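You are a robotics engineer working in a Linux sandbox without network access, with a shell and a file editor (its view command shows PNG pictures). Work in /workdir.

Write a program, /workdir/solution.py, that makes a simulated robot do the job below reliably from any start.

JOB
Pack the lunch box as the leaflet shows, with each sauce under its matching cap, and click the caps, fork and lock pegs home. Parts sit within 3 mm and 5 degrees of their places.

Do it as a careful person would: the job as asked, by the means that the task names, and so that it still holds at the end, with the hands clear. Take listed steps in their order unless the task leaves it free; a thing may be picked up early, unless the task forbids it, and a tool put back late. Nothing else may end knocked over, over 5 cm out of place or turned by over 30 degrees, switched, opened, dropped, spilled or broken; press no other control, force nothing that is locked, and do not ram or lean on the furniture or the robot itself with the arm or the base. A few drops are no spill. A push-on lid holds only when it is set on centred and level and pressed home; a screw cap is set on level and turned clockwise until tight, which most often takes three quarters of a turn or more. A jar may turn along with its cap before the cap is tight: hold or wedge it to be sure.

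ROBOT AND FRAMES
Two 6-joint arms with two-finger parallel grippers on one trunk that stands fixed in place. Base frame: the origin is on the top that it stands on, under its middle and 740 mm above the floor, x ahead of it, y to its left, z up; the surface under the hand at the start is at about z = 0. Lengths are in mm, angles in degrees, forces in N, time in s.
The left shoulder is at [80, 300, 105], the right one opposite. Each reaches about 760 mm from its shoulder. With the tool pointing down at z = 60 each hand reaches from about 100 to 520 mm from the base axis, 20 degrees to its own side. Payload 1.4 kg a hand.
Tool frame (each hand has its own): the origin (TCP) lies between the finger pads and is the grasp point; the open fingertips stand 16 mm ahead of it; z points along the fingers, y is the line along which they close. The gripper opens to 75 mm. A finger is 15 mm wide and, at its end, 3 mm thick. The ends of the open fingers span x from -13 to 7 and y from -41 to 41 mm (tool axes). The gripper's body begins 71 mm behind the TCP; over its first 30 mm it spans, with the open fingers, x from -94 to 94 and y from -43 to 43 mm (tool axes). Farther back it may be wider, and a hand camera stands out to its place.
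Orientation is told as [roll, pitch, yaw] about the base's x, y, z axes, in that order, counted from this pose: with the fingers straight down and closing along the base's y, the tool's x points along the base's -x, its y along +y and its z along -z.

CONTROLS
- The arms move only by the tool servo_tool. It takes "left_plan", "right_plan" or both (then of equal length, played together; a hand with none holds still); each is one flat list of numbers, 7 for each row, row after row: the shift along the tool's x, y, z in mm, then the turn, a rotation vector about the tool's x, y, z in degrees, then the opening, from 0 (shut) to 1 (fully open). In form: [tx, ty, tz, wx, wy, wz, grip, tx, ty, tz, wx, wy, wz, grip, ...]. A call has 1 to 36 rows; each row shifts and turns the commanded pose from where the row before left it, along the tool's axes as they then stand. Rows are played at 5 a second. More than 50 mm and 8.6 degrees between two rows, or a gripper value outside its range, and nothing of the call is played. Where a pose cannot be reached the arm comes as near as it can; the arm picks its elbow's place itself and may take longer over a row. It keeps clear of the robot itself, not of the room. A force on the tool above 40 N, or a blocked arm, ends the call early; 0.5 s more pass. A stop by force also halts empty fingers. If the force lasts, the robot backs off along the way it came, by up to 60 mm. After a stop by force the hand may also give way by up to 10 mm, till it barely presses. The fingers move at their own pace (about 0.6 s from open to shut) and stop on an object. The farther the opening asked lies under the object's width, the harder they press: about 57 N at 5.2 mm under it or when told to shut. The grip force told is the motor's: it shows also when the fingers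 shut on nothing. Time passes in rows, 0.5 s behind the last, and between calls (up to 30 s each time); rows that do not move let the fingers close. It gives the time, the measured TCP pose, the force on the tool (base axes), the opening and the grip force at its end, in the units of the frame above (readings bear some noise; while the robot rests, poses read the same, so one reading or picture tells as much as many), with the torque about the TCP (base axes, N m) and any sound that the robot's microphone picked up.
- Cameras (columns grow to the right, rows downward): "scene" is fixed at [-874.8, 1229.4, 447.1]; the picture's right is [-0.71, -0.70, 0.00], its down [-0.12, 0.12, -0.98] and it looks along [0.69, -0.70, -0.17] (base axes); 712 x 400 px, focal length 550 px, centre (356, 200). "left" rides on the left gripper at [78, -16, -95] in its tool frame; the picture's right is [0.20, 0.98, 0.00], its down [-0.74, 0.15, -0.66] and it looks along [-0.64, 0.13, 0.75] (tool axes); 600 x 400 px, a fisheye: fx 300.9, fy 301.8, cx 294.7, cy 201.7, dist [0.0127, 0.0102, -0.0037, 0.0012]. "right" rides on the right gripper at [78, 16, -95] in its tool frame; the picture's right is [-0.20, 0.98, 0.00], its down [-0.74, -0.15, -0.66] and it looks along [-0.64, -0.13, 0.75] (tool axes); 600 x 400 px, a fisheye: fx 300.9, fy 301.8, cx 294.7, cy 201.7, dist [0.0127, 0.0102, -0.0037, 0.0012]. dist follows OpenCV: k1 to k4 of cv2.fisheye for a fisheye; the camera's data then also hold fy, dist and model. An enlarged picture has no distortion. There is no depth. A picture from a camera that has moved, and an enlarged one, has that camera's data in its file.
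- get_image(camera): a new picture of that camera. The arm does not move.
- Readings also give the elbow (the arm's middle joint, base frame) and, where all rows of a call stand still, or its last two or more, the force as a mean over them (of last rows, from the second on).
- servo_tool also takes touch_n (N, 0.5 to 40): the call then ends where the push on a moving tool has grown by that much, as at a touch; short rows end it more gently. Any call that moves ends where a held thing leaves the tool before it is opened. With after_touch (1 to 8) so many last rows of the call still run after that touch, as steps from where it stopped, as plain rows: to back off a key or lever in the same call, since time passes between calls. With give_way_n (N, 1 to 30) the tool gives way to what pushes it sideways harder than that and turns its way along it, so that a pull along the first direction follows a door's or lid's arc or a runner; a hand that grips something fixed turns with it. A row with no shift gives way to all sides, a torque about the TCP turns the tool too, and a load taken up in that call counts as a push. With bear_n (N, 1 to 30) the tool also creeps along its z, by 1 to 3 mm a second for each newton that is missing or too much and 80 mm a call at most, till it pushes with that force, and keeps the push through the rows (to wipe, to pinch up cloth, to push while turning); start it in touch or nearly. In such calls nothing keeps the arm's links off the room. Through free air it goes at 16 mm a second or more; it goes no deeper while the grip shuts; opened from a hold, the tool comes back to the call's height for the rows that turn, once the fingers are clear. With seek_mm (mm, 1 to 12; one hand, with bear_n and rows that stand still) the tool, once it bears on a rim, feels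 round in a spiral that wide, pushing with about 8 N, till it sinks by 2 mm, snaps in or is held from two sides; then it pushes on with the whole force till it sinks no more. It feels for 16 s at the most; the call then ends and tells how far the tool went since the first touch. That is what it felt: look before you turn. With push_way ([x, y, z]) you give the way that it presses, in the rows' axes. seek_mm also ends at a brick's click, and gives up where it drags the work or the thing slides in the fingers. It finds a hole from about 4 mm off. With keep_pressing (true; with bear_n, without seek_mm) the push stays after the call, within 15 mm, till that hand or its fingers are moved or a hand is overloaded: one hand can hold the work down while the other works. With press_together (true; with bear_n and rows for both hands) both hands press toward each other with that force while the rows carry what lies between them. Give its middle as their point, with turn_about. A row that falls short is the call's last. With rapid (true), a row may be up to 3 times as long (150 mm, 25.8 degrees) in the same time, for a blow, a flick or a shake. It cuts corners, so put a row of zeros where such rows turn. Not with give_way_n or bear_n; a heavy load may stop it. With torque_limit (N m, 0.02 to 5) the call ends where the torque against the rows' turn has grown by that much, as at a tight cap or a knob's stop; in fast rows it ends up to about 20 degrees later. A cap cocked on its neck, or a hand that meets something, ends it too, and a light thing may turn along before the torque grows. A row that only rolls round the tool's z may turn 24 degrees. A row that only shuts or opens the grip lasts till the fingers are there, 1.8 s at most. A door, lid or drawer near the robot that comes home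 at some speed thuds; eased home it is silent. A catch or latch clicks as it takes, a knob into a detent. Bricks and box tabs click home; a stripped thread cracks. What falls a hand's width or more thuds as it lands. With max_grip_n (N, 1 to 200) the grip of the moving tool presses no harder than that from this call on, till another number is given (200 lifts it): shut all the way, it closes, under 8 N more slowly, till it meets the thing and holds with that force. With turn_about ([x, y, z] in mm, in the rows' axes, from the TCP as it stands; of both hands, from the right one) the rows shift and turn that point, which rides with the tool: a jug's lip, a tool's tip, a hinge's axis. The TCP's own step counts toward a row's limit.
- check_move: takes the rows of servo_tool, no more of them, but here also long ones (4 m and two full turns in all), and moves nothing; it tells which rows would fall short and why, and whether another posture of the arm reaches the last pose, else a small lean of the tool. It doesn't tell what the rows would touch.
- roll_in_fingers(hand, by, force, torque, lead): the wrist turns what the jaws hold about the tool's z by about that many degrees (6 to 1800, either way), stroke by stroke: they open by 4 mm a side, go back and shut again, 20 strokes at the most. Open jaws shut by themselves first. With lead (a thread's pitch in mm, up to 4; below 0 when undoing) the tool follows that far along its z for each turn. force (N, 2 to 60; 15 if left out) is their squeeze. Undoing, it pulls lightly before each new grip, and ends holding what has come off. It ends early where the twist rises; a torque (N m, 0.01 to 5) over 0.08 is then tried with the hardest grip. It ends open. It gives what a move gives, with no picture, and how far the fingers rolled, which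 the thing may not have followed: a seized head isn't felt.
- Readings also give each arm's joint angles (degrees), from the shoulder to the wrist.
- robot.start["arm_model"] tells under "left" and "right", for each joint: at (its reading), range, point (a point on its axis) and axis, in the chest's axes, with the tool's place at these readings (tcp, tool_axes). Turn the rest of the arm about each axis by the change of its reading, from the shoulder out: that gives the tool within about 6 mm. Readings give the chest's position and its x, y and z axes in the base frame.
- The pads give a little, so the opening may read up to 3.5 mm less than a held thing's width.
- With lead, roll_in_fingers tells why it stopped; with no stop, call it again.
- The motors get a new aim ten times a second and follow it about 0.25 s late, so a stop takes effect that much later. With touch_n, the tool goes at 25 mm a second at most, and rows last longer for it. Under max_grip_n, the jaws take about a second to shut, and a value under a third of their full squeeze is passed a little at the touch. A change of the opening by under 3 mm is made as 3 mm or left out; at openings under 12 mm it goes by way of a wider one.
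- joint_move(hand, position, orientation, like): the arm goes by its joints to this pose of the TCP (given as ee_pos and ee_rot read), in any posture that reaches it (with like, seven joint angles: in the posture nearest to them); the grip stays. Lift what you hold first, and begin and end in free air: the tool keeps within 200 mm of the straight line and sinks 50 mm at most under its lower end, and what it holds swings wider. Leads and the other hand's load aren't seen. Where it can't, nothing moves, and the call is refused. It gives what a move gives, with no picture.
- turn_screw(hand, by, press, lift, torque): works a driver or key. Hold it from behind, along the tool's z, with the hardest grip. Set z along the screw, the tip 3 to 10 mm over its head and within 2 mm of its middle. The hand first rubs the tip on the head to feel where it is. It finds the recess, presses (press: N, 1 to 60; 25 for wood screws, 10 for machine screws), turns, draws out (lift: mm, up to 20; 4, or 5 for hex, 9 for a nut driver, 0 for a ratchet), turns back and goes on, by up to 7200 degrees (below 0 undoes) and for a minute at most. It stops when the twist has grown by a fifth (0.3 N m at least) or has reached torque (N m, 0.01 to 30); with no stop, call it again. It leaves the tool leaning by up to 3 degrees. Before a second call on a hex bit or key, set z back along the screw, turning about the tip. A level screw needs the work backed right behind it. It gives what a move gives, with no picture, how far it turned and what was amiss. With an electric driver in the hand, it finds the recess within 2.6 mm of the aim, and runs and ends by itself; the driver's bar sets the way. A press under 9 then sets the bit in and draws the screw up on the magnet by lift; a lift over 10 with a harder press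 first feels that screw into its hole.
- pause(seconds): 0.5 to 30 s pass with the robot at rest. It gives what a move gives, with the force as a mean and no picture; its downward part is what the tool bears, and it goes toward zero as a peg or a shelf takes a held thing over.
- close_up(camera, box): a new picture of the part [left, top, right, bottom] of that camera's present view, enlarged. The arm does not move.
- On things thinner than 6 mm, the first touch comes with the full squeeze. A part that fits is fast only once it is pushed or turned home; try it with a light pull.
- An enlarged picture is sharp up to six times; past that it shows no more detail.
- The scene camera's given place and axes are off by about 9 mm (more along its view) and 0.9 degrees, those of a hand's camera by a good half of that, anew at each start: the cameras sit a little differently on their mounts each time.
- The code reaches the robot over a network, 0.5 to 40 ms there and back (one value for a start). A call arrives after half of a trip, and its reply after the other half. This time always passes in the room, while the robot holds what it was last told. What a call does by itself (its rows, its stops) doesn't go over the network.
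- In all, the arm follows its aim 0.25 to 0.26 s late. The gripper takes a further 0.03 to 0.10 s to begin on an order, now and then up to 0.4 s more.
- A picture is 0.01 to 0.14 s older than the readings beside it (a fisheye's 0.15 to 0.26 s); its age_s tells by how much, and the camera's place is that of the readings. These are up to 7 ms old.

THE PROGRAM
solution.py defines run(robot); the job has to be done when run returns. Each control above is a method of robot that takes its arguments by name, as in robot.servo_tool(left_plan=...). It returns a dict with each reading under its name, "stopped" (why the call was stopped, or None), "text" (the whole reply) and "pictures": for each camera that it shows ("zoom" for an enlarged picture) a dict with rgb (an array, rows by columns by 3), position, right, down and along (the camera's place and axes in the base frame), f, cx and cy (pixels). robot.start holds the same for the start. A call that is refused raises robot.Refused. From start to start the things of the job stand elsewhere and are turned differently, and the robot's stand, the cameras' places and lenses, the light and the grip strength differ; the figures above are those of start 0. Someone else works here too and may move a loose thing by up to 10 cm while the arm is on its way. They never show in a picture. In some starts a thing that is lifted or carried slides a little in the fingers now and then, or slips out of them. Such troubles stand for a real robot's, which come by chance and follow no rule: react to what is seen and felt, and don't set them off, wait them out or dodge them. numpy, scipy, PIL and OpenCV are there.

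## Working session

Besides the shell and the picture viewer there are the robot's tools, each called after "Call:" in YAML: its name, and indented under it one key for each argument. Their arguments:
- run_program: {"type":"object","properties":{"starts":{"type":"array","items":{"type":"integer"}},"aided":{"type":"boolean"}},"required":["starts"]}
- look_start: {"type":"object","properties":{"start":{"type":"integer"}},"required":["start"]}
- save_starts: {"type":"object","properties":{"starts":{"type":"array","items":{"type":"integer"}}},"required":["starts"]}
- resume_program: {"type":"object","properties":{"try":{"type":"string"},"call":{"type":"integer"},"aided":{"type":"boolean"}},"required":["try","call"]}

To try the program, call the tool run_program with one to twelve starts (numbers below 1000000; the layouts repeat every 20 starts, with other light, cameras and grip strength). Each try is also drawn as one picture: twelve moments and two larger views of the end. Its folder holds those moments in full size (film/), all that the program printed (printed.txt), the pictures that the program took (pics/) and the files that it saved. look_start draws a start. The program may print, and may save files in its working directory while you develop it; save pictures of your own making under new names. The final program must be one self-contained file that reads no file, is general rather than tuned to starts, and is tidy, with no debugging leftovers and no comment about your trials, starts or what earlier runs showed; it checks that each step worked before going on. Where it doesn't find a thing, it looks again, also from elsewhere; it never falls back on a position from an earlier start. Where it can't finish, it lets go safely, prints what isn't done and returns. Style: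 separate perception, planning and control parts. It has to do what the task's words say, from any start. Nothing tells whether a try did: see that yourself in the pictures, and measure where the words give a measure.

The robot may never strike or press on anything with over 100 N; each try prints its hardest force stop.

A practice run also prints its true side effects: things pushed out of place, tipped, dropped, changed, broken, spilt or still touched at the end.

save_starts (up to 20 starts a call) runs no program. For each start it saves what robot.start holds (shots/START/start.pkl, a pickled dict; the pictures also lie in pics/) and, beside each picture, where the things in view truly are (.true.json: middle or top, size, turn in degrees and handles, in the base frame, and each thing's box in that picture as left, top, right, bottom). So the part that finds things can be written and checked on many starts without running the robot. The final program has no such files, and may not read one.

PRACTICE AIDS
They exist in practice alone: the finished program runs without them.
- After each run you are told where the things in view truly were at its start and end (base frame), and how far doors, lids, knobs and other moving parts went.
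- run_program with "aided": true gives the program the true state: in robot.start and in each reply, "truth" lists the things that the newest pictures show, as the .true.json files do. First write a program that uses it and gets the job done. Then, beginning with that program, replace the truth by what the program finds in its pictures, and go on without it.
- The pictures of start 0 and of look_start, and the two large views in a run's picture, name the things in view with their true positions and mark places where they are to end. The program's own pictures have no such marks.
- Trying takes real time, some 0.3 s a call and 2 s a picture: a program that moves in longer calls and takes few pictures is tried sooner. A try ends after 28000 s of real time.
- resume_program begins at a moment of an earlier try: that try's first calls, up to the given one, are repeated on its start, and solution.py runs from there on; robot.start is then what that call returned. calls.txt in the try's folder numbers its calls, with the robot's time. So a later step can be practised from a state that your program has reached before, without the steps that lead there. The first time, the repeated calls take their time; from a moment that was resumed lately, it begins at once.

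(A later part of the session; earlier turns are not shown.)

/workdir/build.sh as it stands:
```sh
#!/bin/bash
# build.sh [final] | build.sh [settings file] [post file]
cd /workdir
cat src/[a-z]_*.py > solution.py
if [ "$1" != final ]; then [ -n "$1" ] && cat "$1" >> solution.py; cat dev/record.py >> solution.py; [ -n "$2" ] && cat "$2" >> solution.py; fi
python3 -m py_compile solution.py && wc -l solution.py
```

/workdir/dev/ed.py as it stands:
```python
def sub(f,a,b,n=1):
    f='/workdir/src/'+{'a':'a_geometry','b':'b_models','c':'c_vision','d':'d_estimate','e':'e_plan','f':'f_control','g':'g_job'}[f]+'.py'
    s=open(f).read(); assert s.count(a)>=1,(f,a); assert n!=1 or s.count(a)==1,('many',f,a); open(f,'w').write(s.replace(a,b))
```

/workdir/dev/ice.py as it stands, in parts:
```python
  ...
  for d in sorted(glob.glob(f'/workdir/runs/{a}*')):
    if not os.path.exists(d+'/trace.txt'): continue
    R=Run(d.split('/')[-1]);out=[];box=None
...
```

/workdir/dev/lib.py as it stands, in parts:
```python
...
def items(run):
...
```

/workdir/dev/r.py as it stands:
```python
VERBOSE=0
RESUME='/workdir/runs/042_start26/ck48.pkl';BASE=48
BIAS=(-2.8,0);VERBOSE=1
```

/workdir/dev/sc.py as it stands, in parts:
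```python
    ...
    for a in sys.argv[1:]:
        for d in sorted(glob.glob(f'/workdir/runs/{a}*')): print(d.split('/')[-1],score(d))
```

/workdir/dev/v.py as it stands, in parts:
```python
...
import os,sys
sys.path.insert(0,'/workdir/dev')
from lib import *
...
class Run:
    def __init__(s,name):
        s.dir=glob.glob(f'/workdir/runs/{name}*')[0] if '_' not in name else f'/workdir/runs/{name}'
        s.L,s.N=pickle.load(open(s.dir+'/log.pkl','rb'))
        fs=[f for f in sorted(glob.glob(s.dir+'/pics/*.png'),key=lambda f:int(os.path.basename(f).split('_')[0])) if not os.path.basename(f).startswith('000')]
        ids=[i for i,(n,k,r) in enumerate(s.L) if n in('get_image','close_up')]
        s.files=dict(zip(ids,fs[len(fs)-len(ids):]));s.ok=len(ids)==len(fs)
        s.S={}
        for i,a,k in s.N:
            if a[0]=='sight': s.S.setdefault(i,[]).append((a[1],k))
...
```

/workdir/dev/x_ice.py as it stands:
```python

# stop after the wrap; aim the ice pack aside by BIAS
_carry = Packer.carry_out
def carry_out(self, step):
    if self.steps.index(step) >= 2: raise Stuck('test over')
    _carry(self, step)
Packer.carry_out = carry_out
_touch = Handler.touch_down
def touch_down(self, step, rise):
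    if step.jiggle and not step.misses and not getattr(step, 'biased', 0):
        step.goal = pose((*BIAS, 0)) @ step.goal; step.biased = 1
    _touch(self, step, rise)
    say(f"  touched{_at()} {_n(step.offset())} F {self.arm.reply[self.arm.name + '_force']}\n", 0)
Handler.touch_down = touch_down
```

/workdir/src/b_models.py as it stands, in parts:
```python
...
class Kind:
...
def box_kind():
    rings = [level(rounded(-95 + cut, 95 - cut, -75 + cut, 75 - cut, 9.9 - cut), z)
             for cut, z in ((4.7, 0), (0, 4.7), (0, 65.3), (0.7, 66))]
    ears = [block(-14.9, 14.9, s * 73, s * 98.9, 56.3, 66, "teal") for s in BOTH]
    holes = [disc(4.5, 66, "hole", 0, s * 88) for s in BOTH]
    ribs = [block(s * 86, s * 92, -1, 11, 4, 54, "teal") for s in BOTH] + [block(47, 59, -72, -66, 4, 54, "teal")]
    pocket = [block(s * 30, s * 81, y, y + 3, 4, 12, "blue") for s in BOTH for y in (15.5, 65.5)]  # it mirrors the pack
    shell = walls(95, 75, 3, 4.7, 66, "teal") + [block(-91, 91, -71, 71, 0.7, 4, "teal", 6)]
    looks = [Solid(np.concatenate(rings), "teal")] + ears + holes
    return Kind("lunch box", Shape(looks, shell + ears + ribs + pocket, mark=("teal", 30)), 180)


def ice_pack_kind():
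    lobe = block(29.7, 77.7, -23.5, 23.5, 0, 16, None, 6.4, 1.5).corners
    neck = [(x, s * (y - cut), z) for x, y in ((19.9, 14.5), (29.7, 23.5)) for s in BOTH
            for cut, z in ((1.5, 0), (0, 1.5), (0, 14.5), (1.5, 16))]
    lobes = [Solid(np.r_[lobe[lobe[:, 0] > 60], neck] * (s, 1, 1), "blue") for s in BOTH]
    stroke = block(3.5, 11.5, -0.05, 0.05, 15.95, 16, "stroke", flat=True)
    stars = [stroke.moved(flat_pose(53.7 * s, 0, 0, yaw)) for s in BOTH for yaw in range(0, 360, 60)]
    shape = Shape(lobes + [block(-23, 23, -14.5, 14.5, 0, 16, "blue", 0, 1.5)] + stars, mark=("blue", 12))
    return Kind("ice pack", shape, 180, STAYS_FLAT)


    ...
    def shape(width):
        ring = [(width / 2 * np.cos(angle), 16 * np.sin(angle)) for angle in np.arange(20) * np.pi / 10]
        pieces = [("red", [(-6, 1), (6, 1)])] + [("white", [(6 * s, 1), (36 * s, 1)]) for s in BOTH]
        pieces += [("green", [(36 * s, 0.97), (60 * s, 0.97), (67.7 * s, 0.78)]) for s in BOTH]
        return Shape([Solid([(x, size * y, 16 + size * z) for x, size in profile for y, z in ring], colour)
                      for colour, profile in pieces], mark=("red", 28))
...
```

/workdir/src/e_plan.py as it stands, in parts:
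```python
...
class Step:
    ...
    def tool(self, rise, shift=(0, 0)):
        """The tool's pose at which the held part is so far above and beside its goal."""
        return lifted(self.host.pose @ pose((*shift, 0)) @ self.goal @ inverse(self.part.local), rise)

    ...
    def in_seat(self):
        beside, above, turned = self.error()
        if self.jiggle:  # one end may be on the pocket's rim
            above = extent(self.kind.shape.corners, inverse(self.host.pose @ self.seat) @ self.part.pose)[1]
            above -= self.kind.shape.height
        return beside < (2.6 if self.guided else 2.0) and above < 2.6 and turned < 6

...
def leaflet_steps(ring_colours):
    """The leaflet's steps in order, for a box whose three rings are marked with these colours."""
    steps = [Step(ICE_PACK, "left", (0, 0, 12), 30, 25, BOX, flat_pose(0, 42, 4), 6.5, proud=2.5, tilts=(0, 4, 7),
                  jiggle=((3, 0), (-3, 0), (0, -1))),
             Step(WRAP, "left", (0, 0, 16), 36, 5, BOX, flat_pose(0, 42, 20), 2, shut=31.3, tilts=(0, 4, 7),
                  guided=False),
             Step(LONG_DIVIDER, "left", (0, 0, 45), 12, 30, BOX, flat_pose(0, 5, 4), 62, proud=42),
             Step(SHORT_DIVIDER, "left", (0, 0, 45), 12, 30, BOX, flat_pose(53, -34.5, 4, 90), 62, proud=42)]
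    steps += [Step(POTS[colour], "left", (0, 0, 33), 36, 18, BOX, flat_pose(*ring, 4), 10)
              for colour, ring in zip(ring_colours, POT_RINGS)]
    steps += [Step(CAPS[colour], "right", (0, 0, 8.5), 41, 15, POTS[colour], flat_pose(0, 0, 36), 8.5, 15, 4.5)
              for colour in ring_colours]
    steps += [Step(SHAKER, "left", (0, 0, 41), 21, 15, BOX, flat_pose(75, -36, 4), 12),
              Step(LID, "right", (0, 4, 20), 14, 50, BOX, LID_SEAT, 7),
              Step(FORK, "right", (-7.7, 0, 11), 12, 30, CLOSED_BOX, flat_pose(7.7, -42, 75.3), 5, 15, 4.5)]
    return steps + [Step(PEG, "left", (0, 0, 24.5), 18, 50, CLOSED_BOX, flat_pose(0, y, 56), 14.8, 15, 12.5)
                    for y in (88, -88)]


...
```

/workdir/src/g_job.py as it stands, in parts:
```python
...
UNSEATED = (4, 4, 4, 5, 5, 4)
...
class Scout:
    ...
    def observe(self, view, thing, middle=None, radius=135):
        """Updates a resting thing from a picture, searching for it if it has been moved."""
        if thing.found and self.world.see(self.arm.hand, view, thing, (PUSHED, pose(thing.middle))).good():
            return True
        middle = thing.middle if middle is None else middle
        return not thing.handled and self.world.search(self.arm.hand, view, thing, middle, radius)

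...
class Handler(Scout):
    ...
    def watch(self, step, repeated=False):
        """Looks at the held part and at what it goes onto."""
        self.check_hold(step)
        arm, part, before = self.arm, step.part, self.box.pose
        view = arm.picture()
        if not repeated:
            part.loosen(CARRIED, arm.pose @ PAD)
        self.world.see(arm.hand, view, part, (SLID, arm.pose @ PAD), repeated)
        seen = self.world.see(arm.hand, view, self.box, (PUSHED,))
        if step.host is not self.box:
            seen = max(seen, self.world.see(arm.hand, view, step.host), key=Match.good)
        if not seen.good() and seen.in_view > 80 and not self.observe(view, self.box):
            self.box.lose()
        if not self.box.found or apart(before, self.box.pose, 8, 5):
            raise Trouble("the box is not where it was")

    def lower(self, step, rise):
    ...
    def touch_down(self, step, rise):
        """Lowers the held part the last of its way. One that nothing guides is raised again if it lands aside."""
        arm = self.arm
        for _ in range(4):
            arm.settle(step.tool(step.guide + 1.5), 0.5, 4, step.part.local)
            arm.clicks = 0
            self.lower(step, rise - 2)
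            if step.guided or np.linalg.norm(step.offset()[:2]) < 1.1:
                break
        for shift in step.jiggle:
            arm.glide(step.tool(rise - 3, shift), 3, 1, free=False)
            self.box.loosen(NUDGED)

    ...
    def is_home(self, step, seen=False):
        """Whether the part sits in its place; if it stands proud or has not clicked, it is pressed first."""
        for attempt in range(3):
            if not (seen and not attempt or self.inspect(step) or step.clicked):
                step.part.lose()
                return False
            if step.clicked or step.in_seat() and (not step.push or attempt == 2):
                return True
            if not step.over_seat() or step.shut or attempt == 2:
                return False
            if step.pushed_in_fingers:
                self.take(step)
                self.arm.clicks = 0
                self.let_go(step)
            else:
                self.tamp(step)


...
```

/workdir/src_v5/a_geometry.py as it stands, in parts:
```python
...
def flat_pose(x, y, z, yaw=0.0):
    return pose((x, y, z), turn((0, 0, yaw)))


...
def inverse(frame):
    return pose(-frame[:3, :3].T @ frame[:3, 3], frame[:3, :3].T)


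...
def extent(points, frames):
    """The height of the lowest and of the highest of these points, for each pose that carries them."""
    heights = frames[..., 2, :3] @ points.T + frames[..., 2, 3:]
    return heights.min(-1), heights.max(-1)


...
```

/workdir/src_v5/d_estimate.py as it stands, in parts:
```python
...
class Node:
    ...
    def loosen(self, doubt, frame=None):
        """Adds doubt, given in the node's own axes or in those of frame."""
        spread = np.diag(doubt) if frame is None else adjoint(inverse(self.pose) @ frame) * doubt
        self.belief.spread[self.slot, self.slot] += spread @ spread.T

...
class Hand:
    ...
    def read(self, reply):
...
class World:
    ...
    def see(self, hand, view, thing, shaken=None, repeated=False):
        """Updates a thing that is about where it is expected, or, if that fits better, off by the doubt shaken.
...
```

```bash
cd /workdir; sed -i 's/pocket = \[block(s \* 30, s \* 81, y, y + 3, 4, 12, "blue") for s in BOTH for y in (15.5, 65.5)\]/pocket = [block(s * 28, s * 81, y, y + 7, 4, 12, "blue") for s in BOTH for y in (12, 65)]/' src/b_models.py; grep -n pocket src/b_models.py; OMP_NUM_THREADS=1 python3 /tmp/rib4.py 53.3 53.5 53.7;  OMP_NUM_THREADS=1 python3 /tmp/st2.py
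```

```text
167:    pocket = [block(s * 28, s * 81, y, y + 7, 4, 12, "blue") for s in BOTH for y in (12, 65)]  # it mirrors the pack
170:    return Kind("lunch box", Shape(looks, shell + ears + ribs + pocket, mark=("teal", 30)), 180)
53.3 mean [-0.5  -0.64 -0.6  -0.37  0.01 -0.03  0.81] sd [0.66 0.32 1.04 1.02 0.61 0.15 0.09] 31
[-1.1 -1.  -0.9 -0.8 -0.6 -0.6 -0.5 -0.4 -0.3 -0.3 -0.3 -0.1 -0.1  0.   0.   0.   0.3  0.3  0.3  0.4  0.5  0.6  0.7  0.8  1.   1.2  1.4  1.7  2.3  2.4  2.7]
[ 3.6  3.6  5.   5.1  5.2  5.3  5.3  5.5  5.5  5.8  5.9  5.9  6.   6.1  6.1  6.1  6.2  6.2  6.2  6.3  6.4  6.4  6.6  6.7  6.8  6.8  7.   7.1  8.   8.3 11.2 12.2 12.8 12.9 13.2]
53.5 mean [-0.85 -0.59 -1.29 -0.21  0.12 -0.04  0.8 ] sd [0.71 0.34 1.16 0.95 0.66 0.15 0.1 ] 31
[-1.7 -1.6 -1.4 -1.4 -1.3 -1.1 -1.  -1.  -0.9 -0.9 -0.9 -0.9 -0.8 -0.8 -0.7 -0.7 -0.6 -0.6 -0.5 -0.3 -0.3 -0.2 -0.2 -0.2 -0.1 -0.1  0.3  0.6  1.1  2.6  3.2]
[ 2.5  3.1  4.4  4.5  4.8  5.   5.1  5.2  5.3  5.3  5.4  5.5  5.5  5.6  5.6  5.7  5.7  5.8  5.8  5.9  5.9  5.9  6.   6.1  6.2  6.2  6.3  6.5  7.7  8.1 10.7 11.9 12.4 12.5 12.7]
53.7 mean [-1.28 -0.66 -2.19 -0.38  0.35 -0.04  0.79] sd [0.63 0.35 1.15 0.92 0.68 0.16 0.1 ] 31
[-2.2 -2.1 -2.1 -2.1 -1.9 -1.8 -1.7 -1.6 -1.6 -1.5 -1.5 -1.5 -1.4 -1.4 -1.4 -1.4 -1.3 -1.2 -1.2 -1.2 -1.2 -1.1 -1.1 -1.  -0.8 -0.8 -0.7 -0.6 -0.6 -0.5  2.8]
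[ 1.5  2.2  3.2  3.9  4.3  4.3  4.4  4.8  4.8  4.9  4.9  5.   5.1  5.1  5.1  5.3  5.3  5.4  5.4  5.4  5.4  5.6  5.7  5.7  5.8  6.   6.1  6.2  7.5  7.6 10.6 11.4 12.  12.1 12.3]
```

View /workdir/pics/m.png

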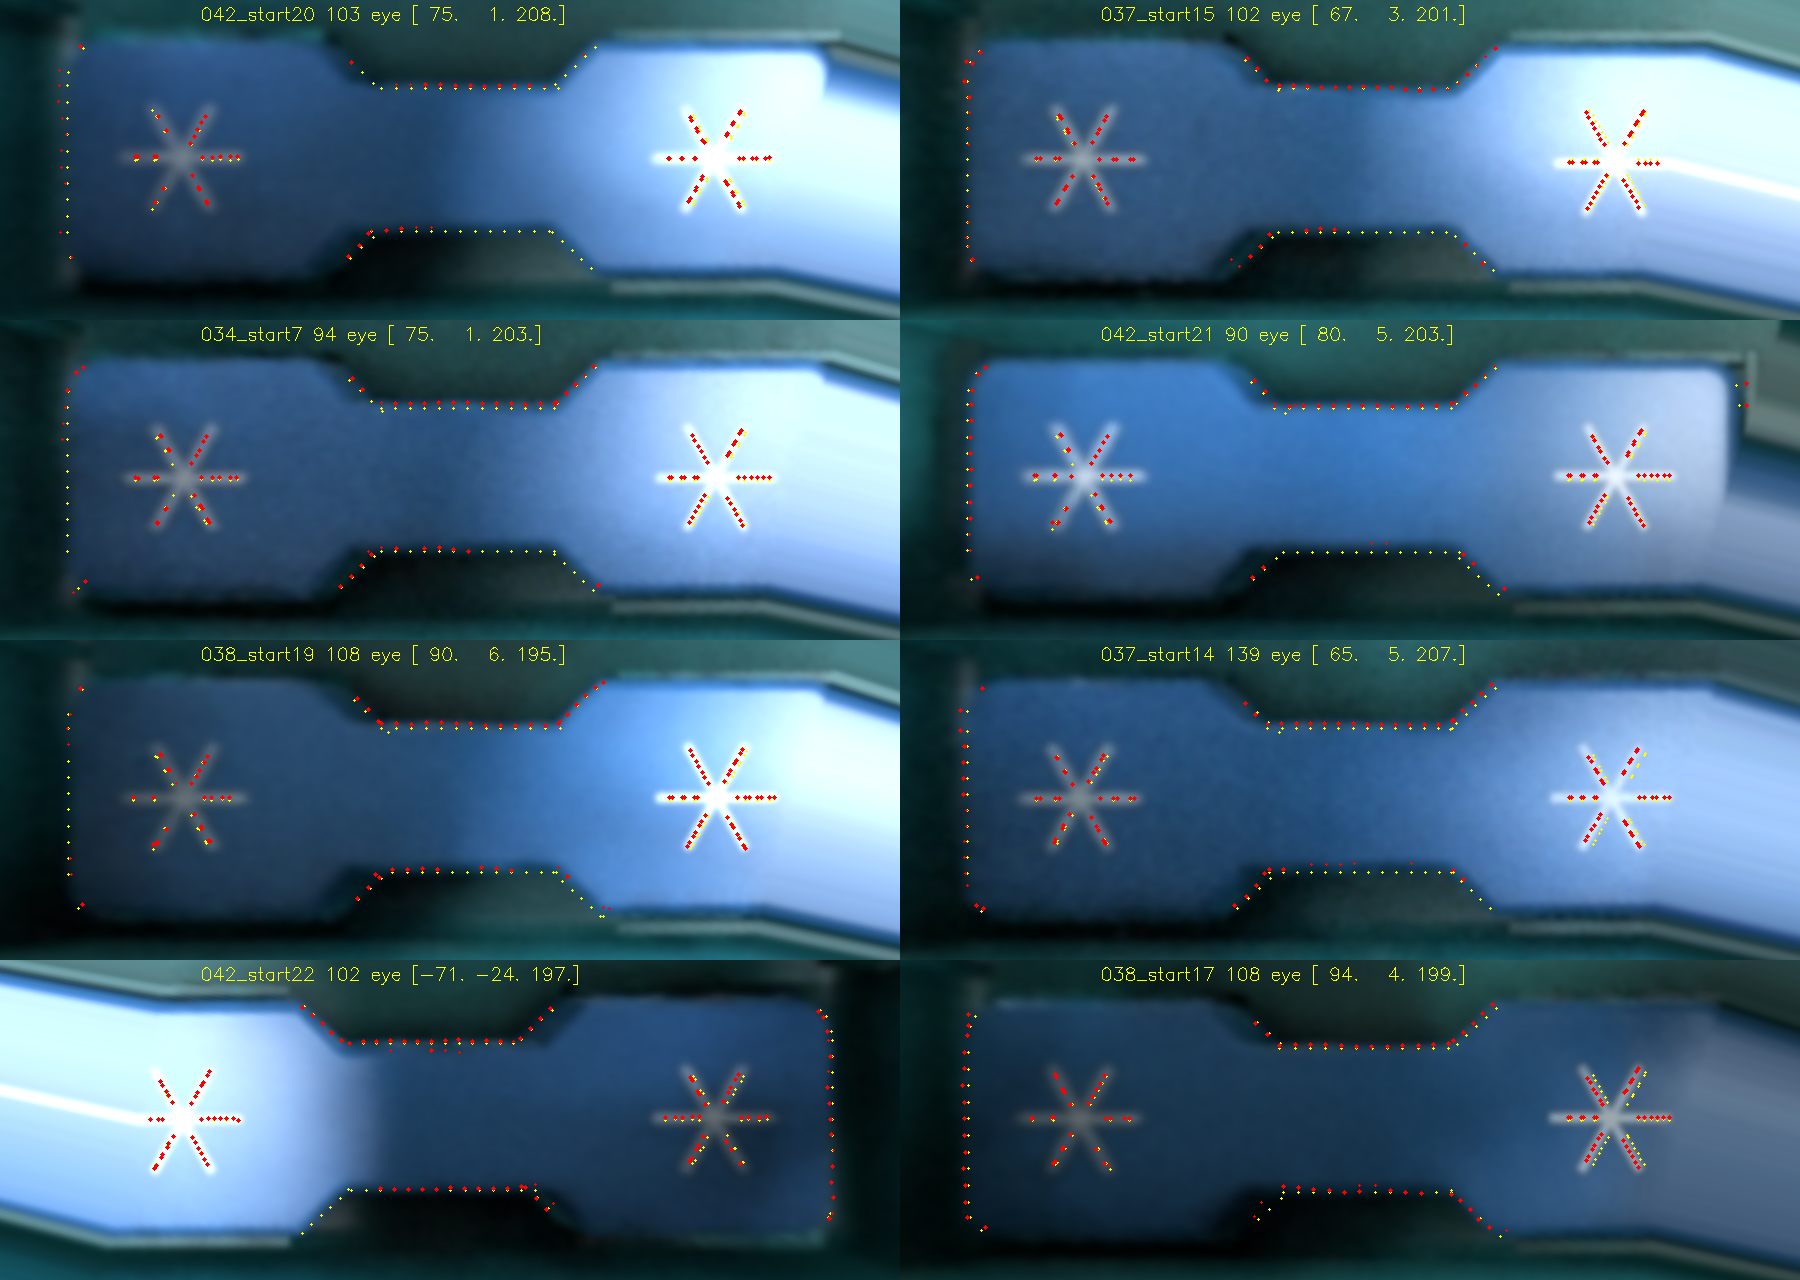

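```bash
cd /workdir; sed -i 's/flat_pose(53.7 \* s, 0, 0, yaw)/flat_pose(53.2 * s, 0, 0, yaw)/' src/b_models.py; python3 dev/sc.py 034 035 036 037 038 041 042 | grep -o "ice([^)]*)" | tr '\n' ' '; echo
cat > /tmp/ins.py <<'E'
import sys;sys.path.insert(0,'/workdir/dev')
from v import *
import re,collections
cnt=collections.Counter()
for a in '035 036 037 038 041 042'.split():
  for d in sorted(glob.glob(f'/workdir/runs/{a}*')):
    R=Run(d.split('/')[-1]);T=open(d+'/trace.txt').read();prev=0
    for m in re.finditer(r'set@(\d+) (.*?) (True|False) (.*)',T):
        i,name=int(m[1]),m[2];ids=[i]
        j=i-1
        while len(ids)<3 and j>prev and j>ids[-1]-4:
            if R.L[j][0]=='get_image':
                if any(n==name and not k['held'] for n,k in R.S.get(j,[])): ids.append(j)
                else: break
            j-=1
        prev=i;cnt[name.split()[-1],len(ids)]+=1
        if len(ids)>1 and 'ice' not in name:
            s=''
            for j in ids[::-1]:
                s+=f' @{j}'+''.join(f" {k['support']:.2f}/{k['length']:.0f}{k['change'][:5].round(1).tolist()}".replace(', ',' ') for n,k in R.S[j] if n==name)[:75]
            print(d.split('/')[-1][1:].replace('_start','/'),name,m[3],s)
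print(sorted(cnt.items()))
E
OMP_NUM_THREADS=1 python3 /tmp/ins.py | cut -c1-260
```

```text
ice(0,0,0|0,0) ice(-1,-1,0|0,0) ice(0,-1,0|0,0) ice(-1,-1,0|0,0) ice(1,0,0|0,0) ice(0,0,0|0,0) ice(-1,-1,0|0,0) ice(-1,-1,0|0,0) ice(0,-1,0|0,0) ice(0,0,0|0,0) ice(0,0,0|1,0) ice(0,1,0|0,0) ice(-1,-1,0|0,0) ice(0,-1,0|0,0) ice(1,-1,0|0,0) ice(-1,0,0|0,0) ice(0,-1,0|0,0) ice(0,-1,0|0,0) ice(0,-1,0|0,0) ice(-1,0,0|0,0) ice(1,-1,0|0,0) ice(0,0,0|1,0) ice(2,-1,4|0,3) 
35/10 lock peg True  @842 0.00/0[0.0 0.0 0.0 0.0 0.0] 0.00/0[0.0 0.0 0.0 0.0 0.0] @844 1.00/59[0.5 0.2 0.1 0.2 -0.1] 1.00/59[0.9 0.3 -0.1 0.4 -1.0]
36/11 lock peg True  @723 0.00/0[0.0 0.0 0.0 0.0 0.0] 0.00/0[0.0 0.0 0.0 0.0 0.0] @725 1.00/56[0.4 -0.1 0.2 -0.0 -0.0] 1.00/61[0.9 0.6 0.9 -0.4 -0.3]
36/11 lock peg True  @726 0.00/0[0.0 0.0 0.0 0.0 0.0] 0.00/0[0.0 0.0 0.0 0.0 0.0] @728 0.96/59[1.0 -0.4 0.8 -0.3 0.9] 0.96/56[0.4 -0.3 1.5 -1.3 1.9]
36/12 short divider True  @546 0.79/87[0.6 0.1 2.3 0.0 1.4] 0.82/100[2.5 -6.9 3.1 -8.3 -0.7] @548 0.82/111[-0.3 -0.4 -1.6 -0.4 -0.5] 0.96/106[-1.1 -2.3 -4.7 -2.2 -0.9] 0.88
36/13 short divider True  @519 0.91/107[1.6 0.2 1.6 -0.3 -0.8] 0.97/108[1.6 -0.8 -2.0 -6.4 -1.3] @521 0.86/120[-0.1 -0.1 0.1 -0.2 0.7] 0.92/128[-4.2 -0.2 -4.3 -0.7 2.1]
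36/13 lock peg True  @676 0.00/0[0.0 0.0 0.0 0.0 0.0] 0.00/0[0.0 0.0 0.0 0.0 0.0] @678 1.00/62[-0.5 1.1 0.7 -0.6 0.2] 1.00/64[-0.4 0.7 1.6 -0.7 0.6]
36/13 lock peg True  @679 0.00/0[0.0 0.0 0.0 0.0 0.0] 0.00/0[0.0 0.0 0.0 0.0 0.0] @681 1.00/60[0.5 -0.4 0.6 0.2 -0.0] 1.00/62[0.7 -0.5 1.3 -1.8 -0.8]
37/14 wrap True  @186 0.87/364[3.0 -1.1 0.1 0.1 -0.4] 0.88/385[4.2 -1.6 -1.6 -1.7 -1.5] @188 0.96/442[1.9 -1.4 0.0 0.2 0.0] 0.94/436[2.1 -1.5 -0.2 0.2 -0.2]
37/14 lock peg True  @761 0.00/0[0.0 0.0 0.0 0.0 0.0] 0.00/0[0.0 0.0 0.0 0.0 0.0] @764 1.00/61[-0.3 -0.2 0.4 0.1 0.0] 1.00/59[-0.4 0.3 1.1 0.2 0.3]
37/14 lock peg True  @765 0.00/0[0.0 0.0 0.0 0.0 0.0] 0.00/0[0.0 0.0 0.0 0.0 0.0] @767 0.88/55[0.2 -0.3 0.2 0.2 -0.0] 0.88/55[0.2 -0.1 0.3 0.4 -0.1]
37/15 short divider True  @484 0.83/100[-0.4 -0.2 1.5 -0.1 -0.7] 0.91/106[-1.8 -4.6 0.9 -6.1 0.9] @486 0.80/112[0.4 0.5 -0.8 -0.1 0.1] 0.95/95[2.9 -2.6 -4.6 -5.0 -1.6] 0.80/112[
37/15 lock peg True  @639 0.00/0[0.0 0.0 0.0 0.0 0.0] 0.00/0[0.0 0.0 0.0 0.0 0.0] @641 1.00/58[-0.3 -0.1 0.4 0.2 -0.1] 1.00/58[0.1 0.7 1.0 1.2 -0.2]
37/15 lock peg True  @642 0.00/0[0.0 0.0 0.0 0.0 0.0] 0.00/0[0.0 0.0 0.0 0.0 0.0] @644 0.96/58[0.5 -0.7 0.5 0.2 -0.2] 0.96/63[1.3 -1.0 1.3 -1.6 -3.1]
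37/16 lock peg True  @765 0.00/0[0.0 0.0 0.0 0.0 0.0] 0.00/0[0.0 0.0 0.0 0.0 0.0] @767 1.00/58[0.2 -0.2 0.5 -0.0 0.4] 1.00/57[-0.3 0.3 0.8 0.6 1.3]
37/16 lock peg True  @768 0.00/0[0.0 0.0 0.0 0.0 0.0] 0.00/0[0.0 0.0 0.0 0.0 0.0] @770 1.00/58[0.7 1.1 1.0 -0.3 0.3] 1.00/57[0.7 1.3 2.0 1.8 -0.7]
38/17 lock peg True  @681 0.00/0[0.0 0.0 0.0 0.0 0.0] 0.00/0[0.0 0.0 0.0 0.0 0.0] @684 1.00/61[0.2 -0.1 0.3 0.0 0.1] 1.00/61[-0.0 -0.1 0.5 -0.0 -0.0]
38/18 lock peg True  @652 0.00/0[0.0 0.0 0.0 0.0 0.0] 0.00/0[0.0 0.0 0.0 0.0 0.0] @654 0.88/54[0.1 -0.2 -0.0 -0.4 -0.6] 0.92/56[0.5 -0.4 0.1 -0.7 -2.2]
41/19 mayo pot True  @321 0.53/73[1.2 1.1 0.5 2.1 -1.6] 0.58/82[3.4 3.2 -1.7 3.5 -3.8] @323 0.85/128[0.4 -0.4 -0.6 0.4 0.8] 0.83/124[1.8 -1.3 -3.1 0.4 0.6]
41/19 short divider True  @494 0.89/103[-0.1 -0.1 0.5 -0.1 -0.4] 0.94/111[-0.9 -4.1 -0.8 -6.6 0.5] @496 0.93/116[0.7 0.3 0.2 0.1 1.0] 0.95/119[1.1 0.4 -0.5 0.1 1.2]
41/19 lock peg True  @703 0.00/0[0.0 0.0 0.0 0.0 0.0] 0.00/0[0.0 0.0 0.0 0.0 0.0] @705 0.95/54[-0.1 -0.2 0.2 0.0 -0.2] 1.00/56[-0.2 -0.1 0.5 -0.8 -0.4]
41/19 lock peg True  @706 0.00/0[0.0 0.0 0.0 0.0 0.0] 0.00/0[0.0 0.0 0.0 0.0 0.0] @708 0.96/58[1.5 -1.2 1.4 -0.0 0.8] 1.00/60[1.0 -1.6 1.7 -1.3 1.5]
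41/3 short divider True  @557 0.80/90[-0.3 -0.1 2.2 -0.1 -1.6] 0.85/102[-1.6 5.8 3.4 7.3 -0.1] @559 0.98/130[0.5 -0.0 -0.6 0.1 1.0] 1.00/112[3.1 1.1 -4.4 1.0 -0.2]
42/20 white cap True  @527 0.97/79[-0.8 -0.3 2.3 -1.5 0.4] 0.97/80[1.9 1.7 -0.5 -2.8 1.0] @529 0.94/115[0.9 0.2 -0.1 -1.4 0.7] 1.00/122[1.0 0.0 -0.6 -2.5 1.1]
42/20 lock peg True  @677 0.00/0[0.0 0.0 0.0 0.0 0.0] 0.00/0[0.0 0.0 0.0 0.0 0.0] @679 1.00/59[-0.5 -0.3 0.7 0.5 0.3] 1.00/59[-0.3 0.5 1.4 1.3 0.8]
42/20 lock peg True  @680 0.00/0[0.0 0.0 0.0 0.0 0.0] 0.00/0[0.0 0.0 0.0 0.0 0.0] @682 1.00/60[0.6 0.4 0.5 -0.4 -0.5] 0.96/55[0.8 -0.2 1.2 -0.9 -0.9]
42/22 lock peg True  @758 0.00/0[0.0 0.0 0.0 0.0 0.0] 0.00/0[0.0 0.0 0.0 0.0 0.0] @760 1.00/64[-0.6 -0.2 0.4 -0.0 -0.7] 1.00/64[0.0 -0.3 -0.0 -0.2 -2.9]
42/22 lock peg True  @761 0.00/0[0.0 0.0 0.0 0.0 0.0] 0.00/0[0.0 0.0 0.0 0.0 0.0] @763 1.00/57[-0.4 -0.0 0.1 0.0 -0.2] 1.00/59[-0.3 -0.5 1.1 1.0 -0.8]
42/24 short divider True  @301 0.84/146[-1.1 -0.1 -0.1 0.1 0.3] 0.83/104[-4.1 4.7 -1.8 6.0 1.8] @303 0.97/180[0.0 0.5 -0.7 -0.7 -0.3] 1.00/111[-0.8 -2.8 -3.5 -5.9 0.2]
42/25 short divider True  @497 0.75/118[0.8 -0.0 1.5 -0.2 -1.7] 0.96/112[-0.3 -2.9 1.2 -3.9 -0.2] @499 0.80/112[0.4 0.6 -0.9 0.0 0.2] 0.97/90[1.5 -2.6 -4.0 -4.7 -0.0] 0.79/112[0
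42/25 lock peg True  @668 0.00/0[0.0 0.0 0.0 0.0 0.0] 0.00/0[0.0 0.0 0.0 0.0 0.0] @670 0.92/54[0.3 -0.3 0.6 0.3 0.3] 0.92/54[0.6 0.5 1.9 -0.2 0.6]
42/25 lock peg True  @671 0.00/0[0.0 0.0 0.0 0.0 0.0] 0.00/0[0.0 0.0 0.0 0.0 0.0] @673 1.00/61[0.4 0.3 0.5 0.1 0.3] 1.00/61[0.2 0.3 1.2 0.9 -0.2]
42/26 short divider True  @541 0.93/104[0.5 0.1 1.6 0.2 0.5] 0.94/104[1.2 4.1 0.1 6.8 -0.1] @543 0.86/112[-0.2 -0.5 -0.8 0.3 -0.5] 0.97/96[-1.0 1.8 -3.6 4.1 -0.8] 0.86/112
[(('cap', 1), 160), (('cap', 2), 1), (('divider', 1), 70), (('divider', 2), 8), (('fork', 1), 57), (('lid', 1), 19), (('pack', 1), 17), (('pack', 2), 2), (('pack', 3), 6), (('peg', 1), 55), (('peg', 2), 21), (('pot', 1), 56), (('pot', 2), 1), (('shaker', 1), 3
```

```bash
cd /workdir; cat > /tmp/e.py <<'E'
import sys;sys.path.insert(0,'/workdir/dev')
from ed import sub
sub('e','''BOX, flat_pose(0, 42, 4), 6.5, proud=2.5, tilts=(0, 4, 7),
                  jiggle=((3, 0), (-3, 0), (0, -1))),''','''BOX, flat_pose(0, 41.5, 4), 6.5, proud=2.5, tilts=(0, 4, 7),
                  jiggle=((5, -1), (-5, -1), (0, -4))),''')
sub('e','''            above = extent(self.kind.shape.corners, inverse(self.host.pose @ self.seat) @ self.part.pose)[1]
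            above -= self.kind.shape.height
''','''            top = extent(self.kind.shape.corners, inverse(self.host.pose @ self.seat) @ self.part.pose)[1]
            return beside < 2.6 and top < self.kind.shape.height + 3
''')
sub('g','''step.tool(rise - 3, shift)''','''step.tool(rise - 2, shift)''')
sub('g','''            self.observe(view, self.box)
            seen = self.world.see(arm.hand, view, part, (UNSEATED,))
''','''            self.observe(view, self.box)
            if step.jiggle:  # it misses its seat by too little to be given the benefit of the doubt
                part.loosen(UNSEATED)
            seen = self.world.see(arm.hand, view, part, (UNSEATED,))
''')
sub('g','''or step.shut or attempt == 2:
                return False''','''or step.shut or step.jiggle or attempt == 2:
                step.misses += 1
                return False''')
E
python3 /tmp/e.py; printf "VERBOSE=1\nBIAS=(0,0)\n" > dev/r.py; ./build.sh dev/r.py dev/x_ice.py
```

```text
2509 solution.py
```

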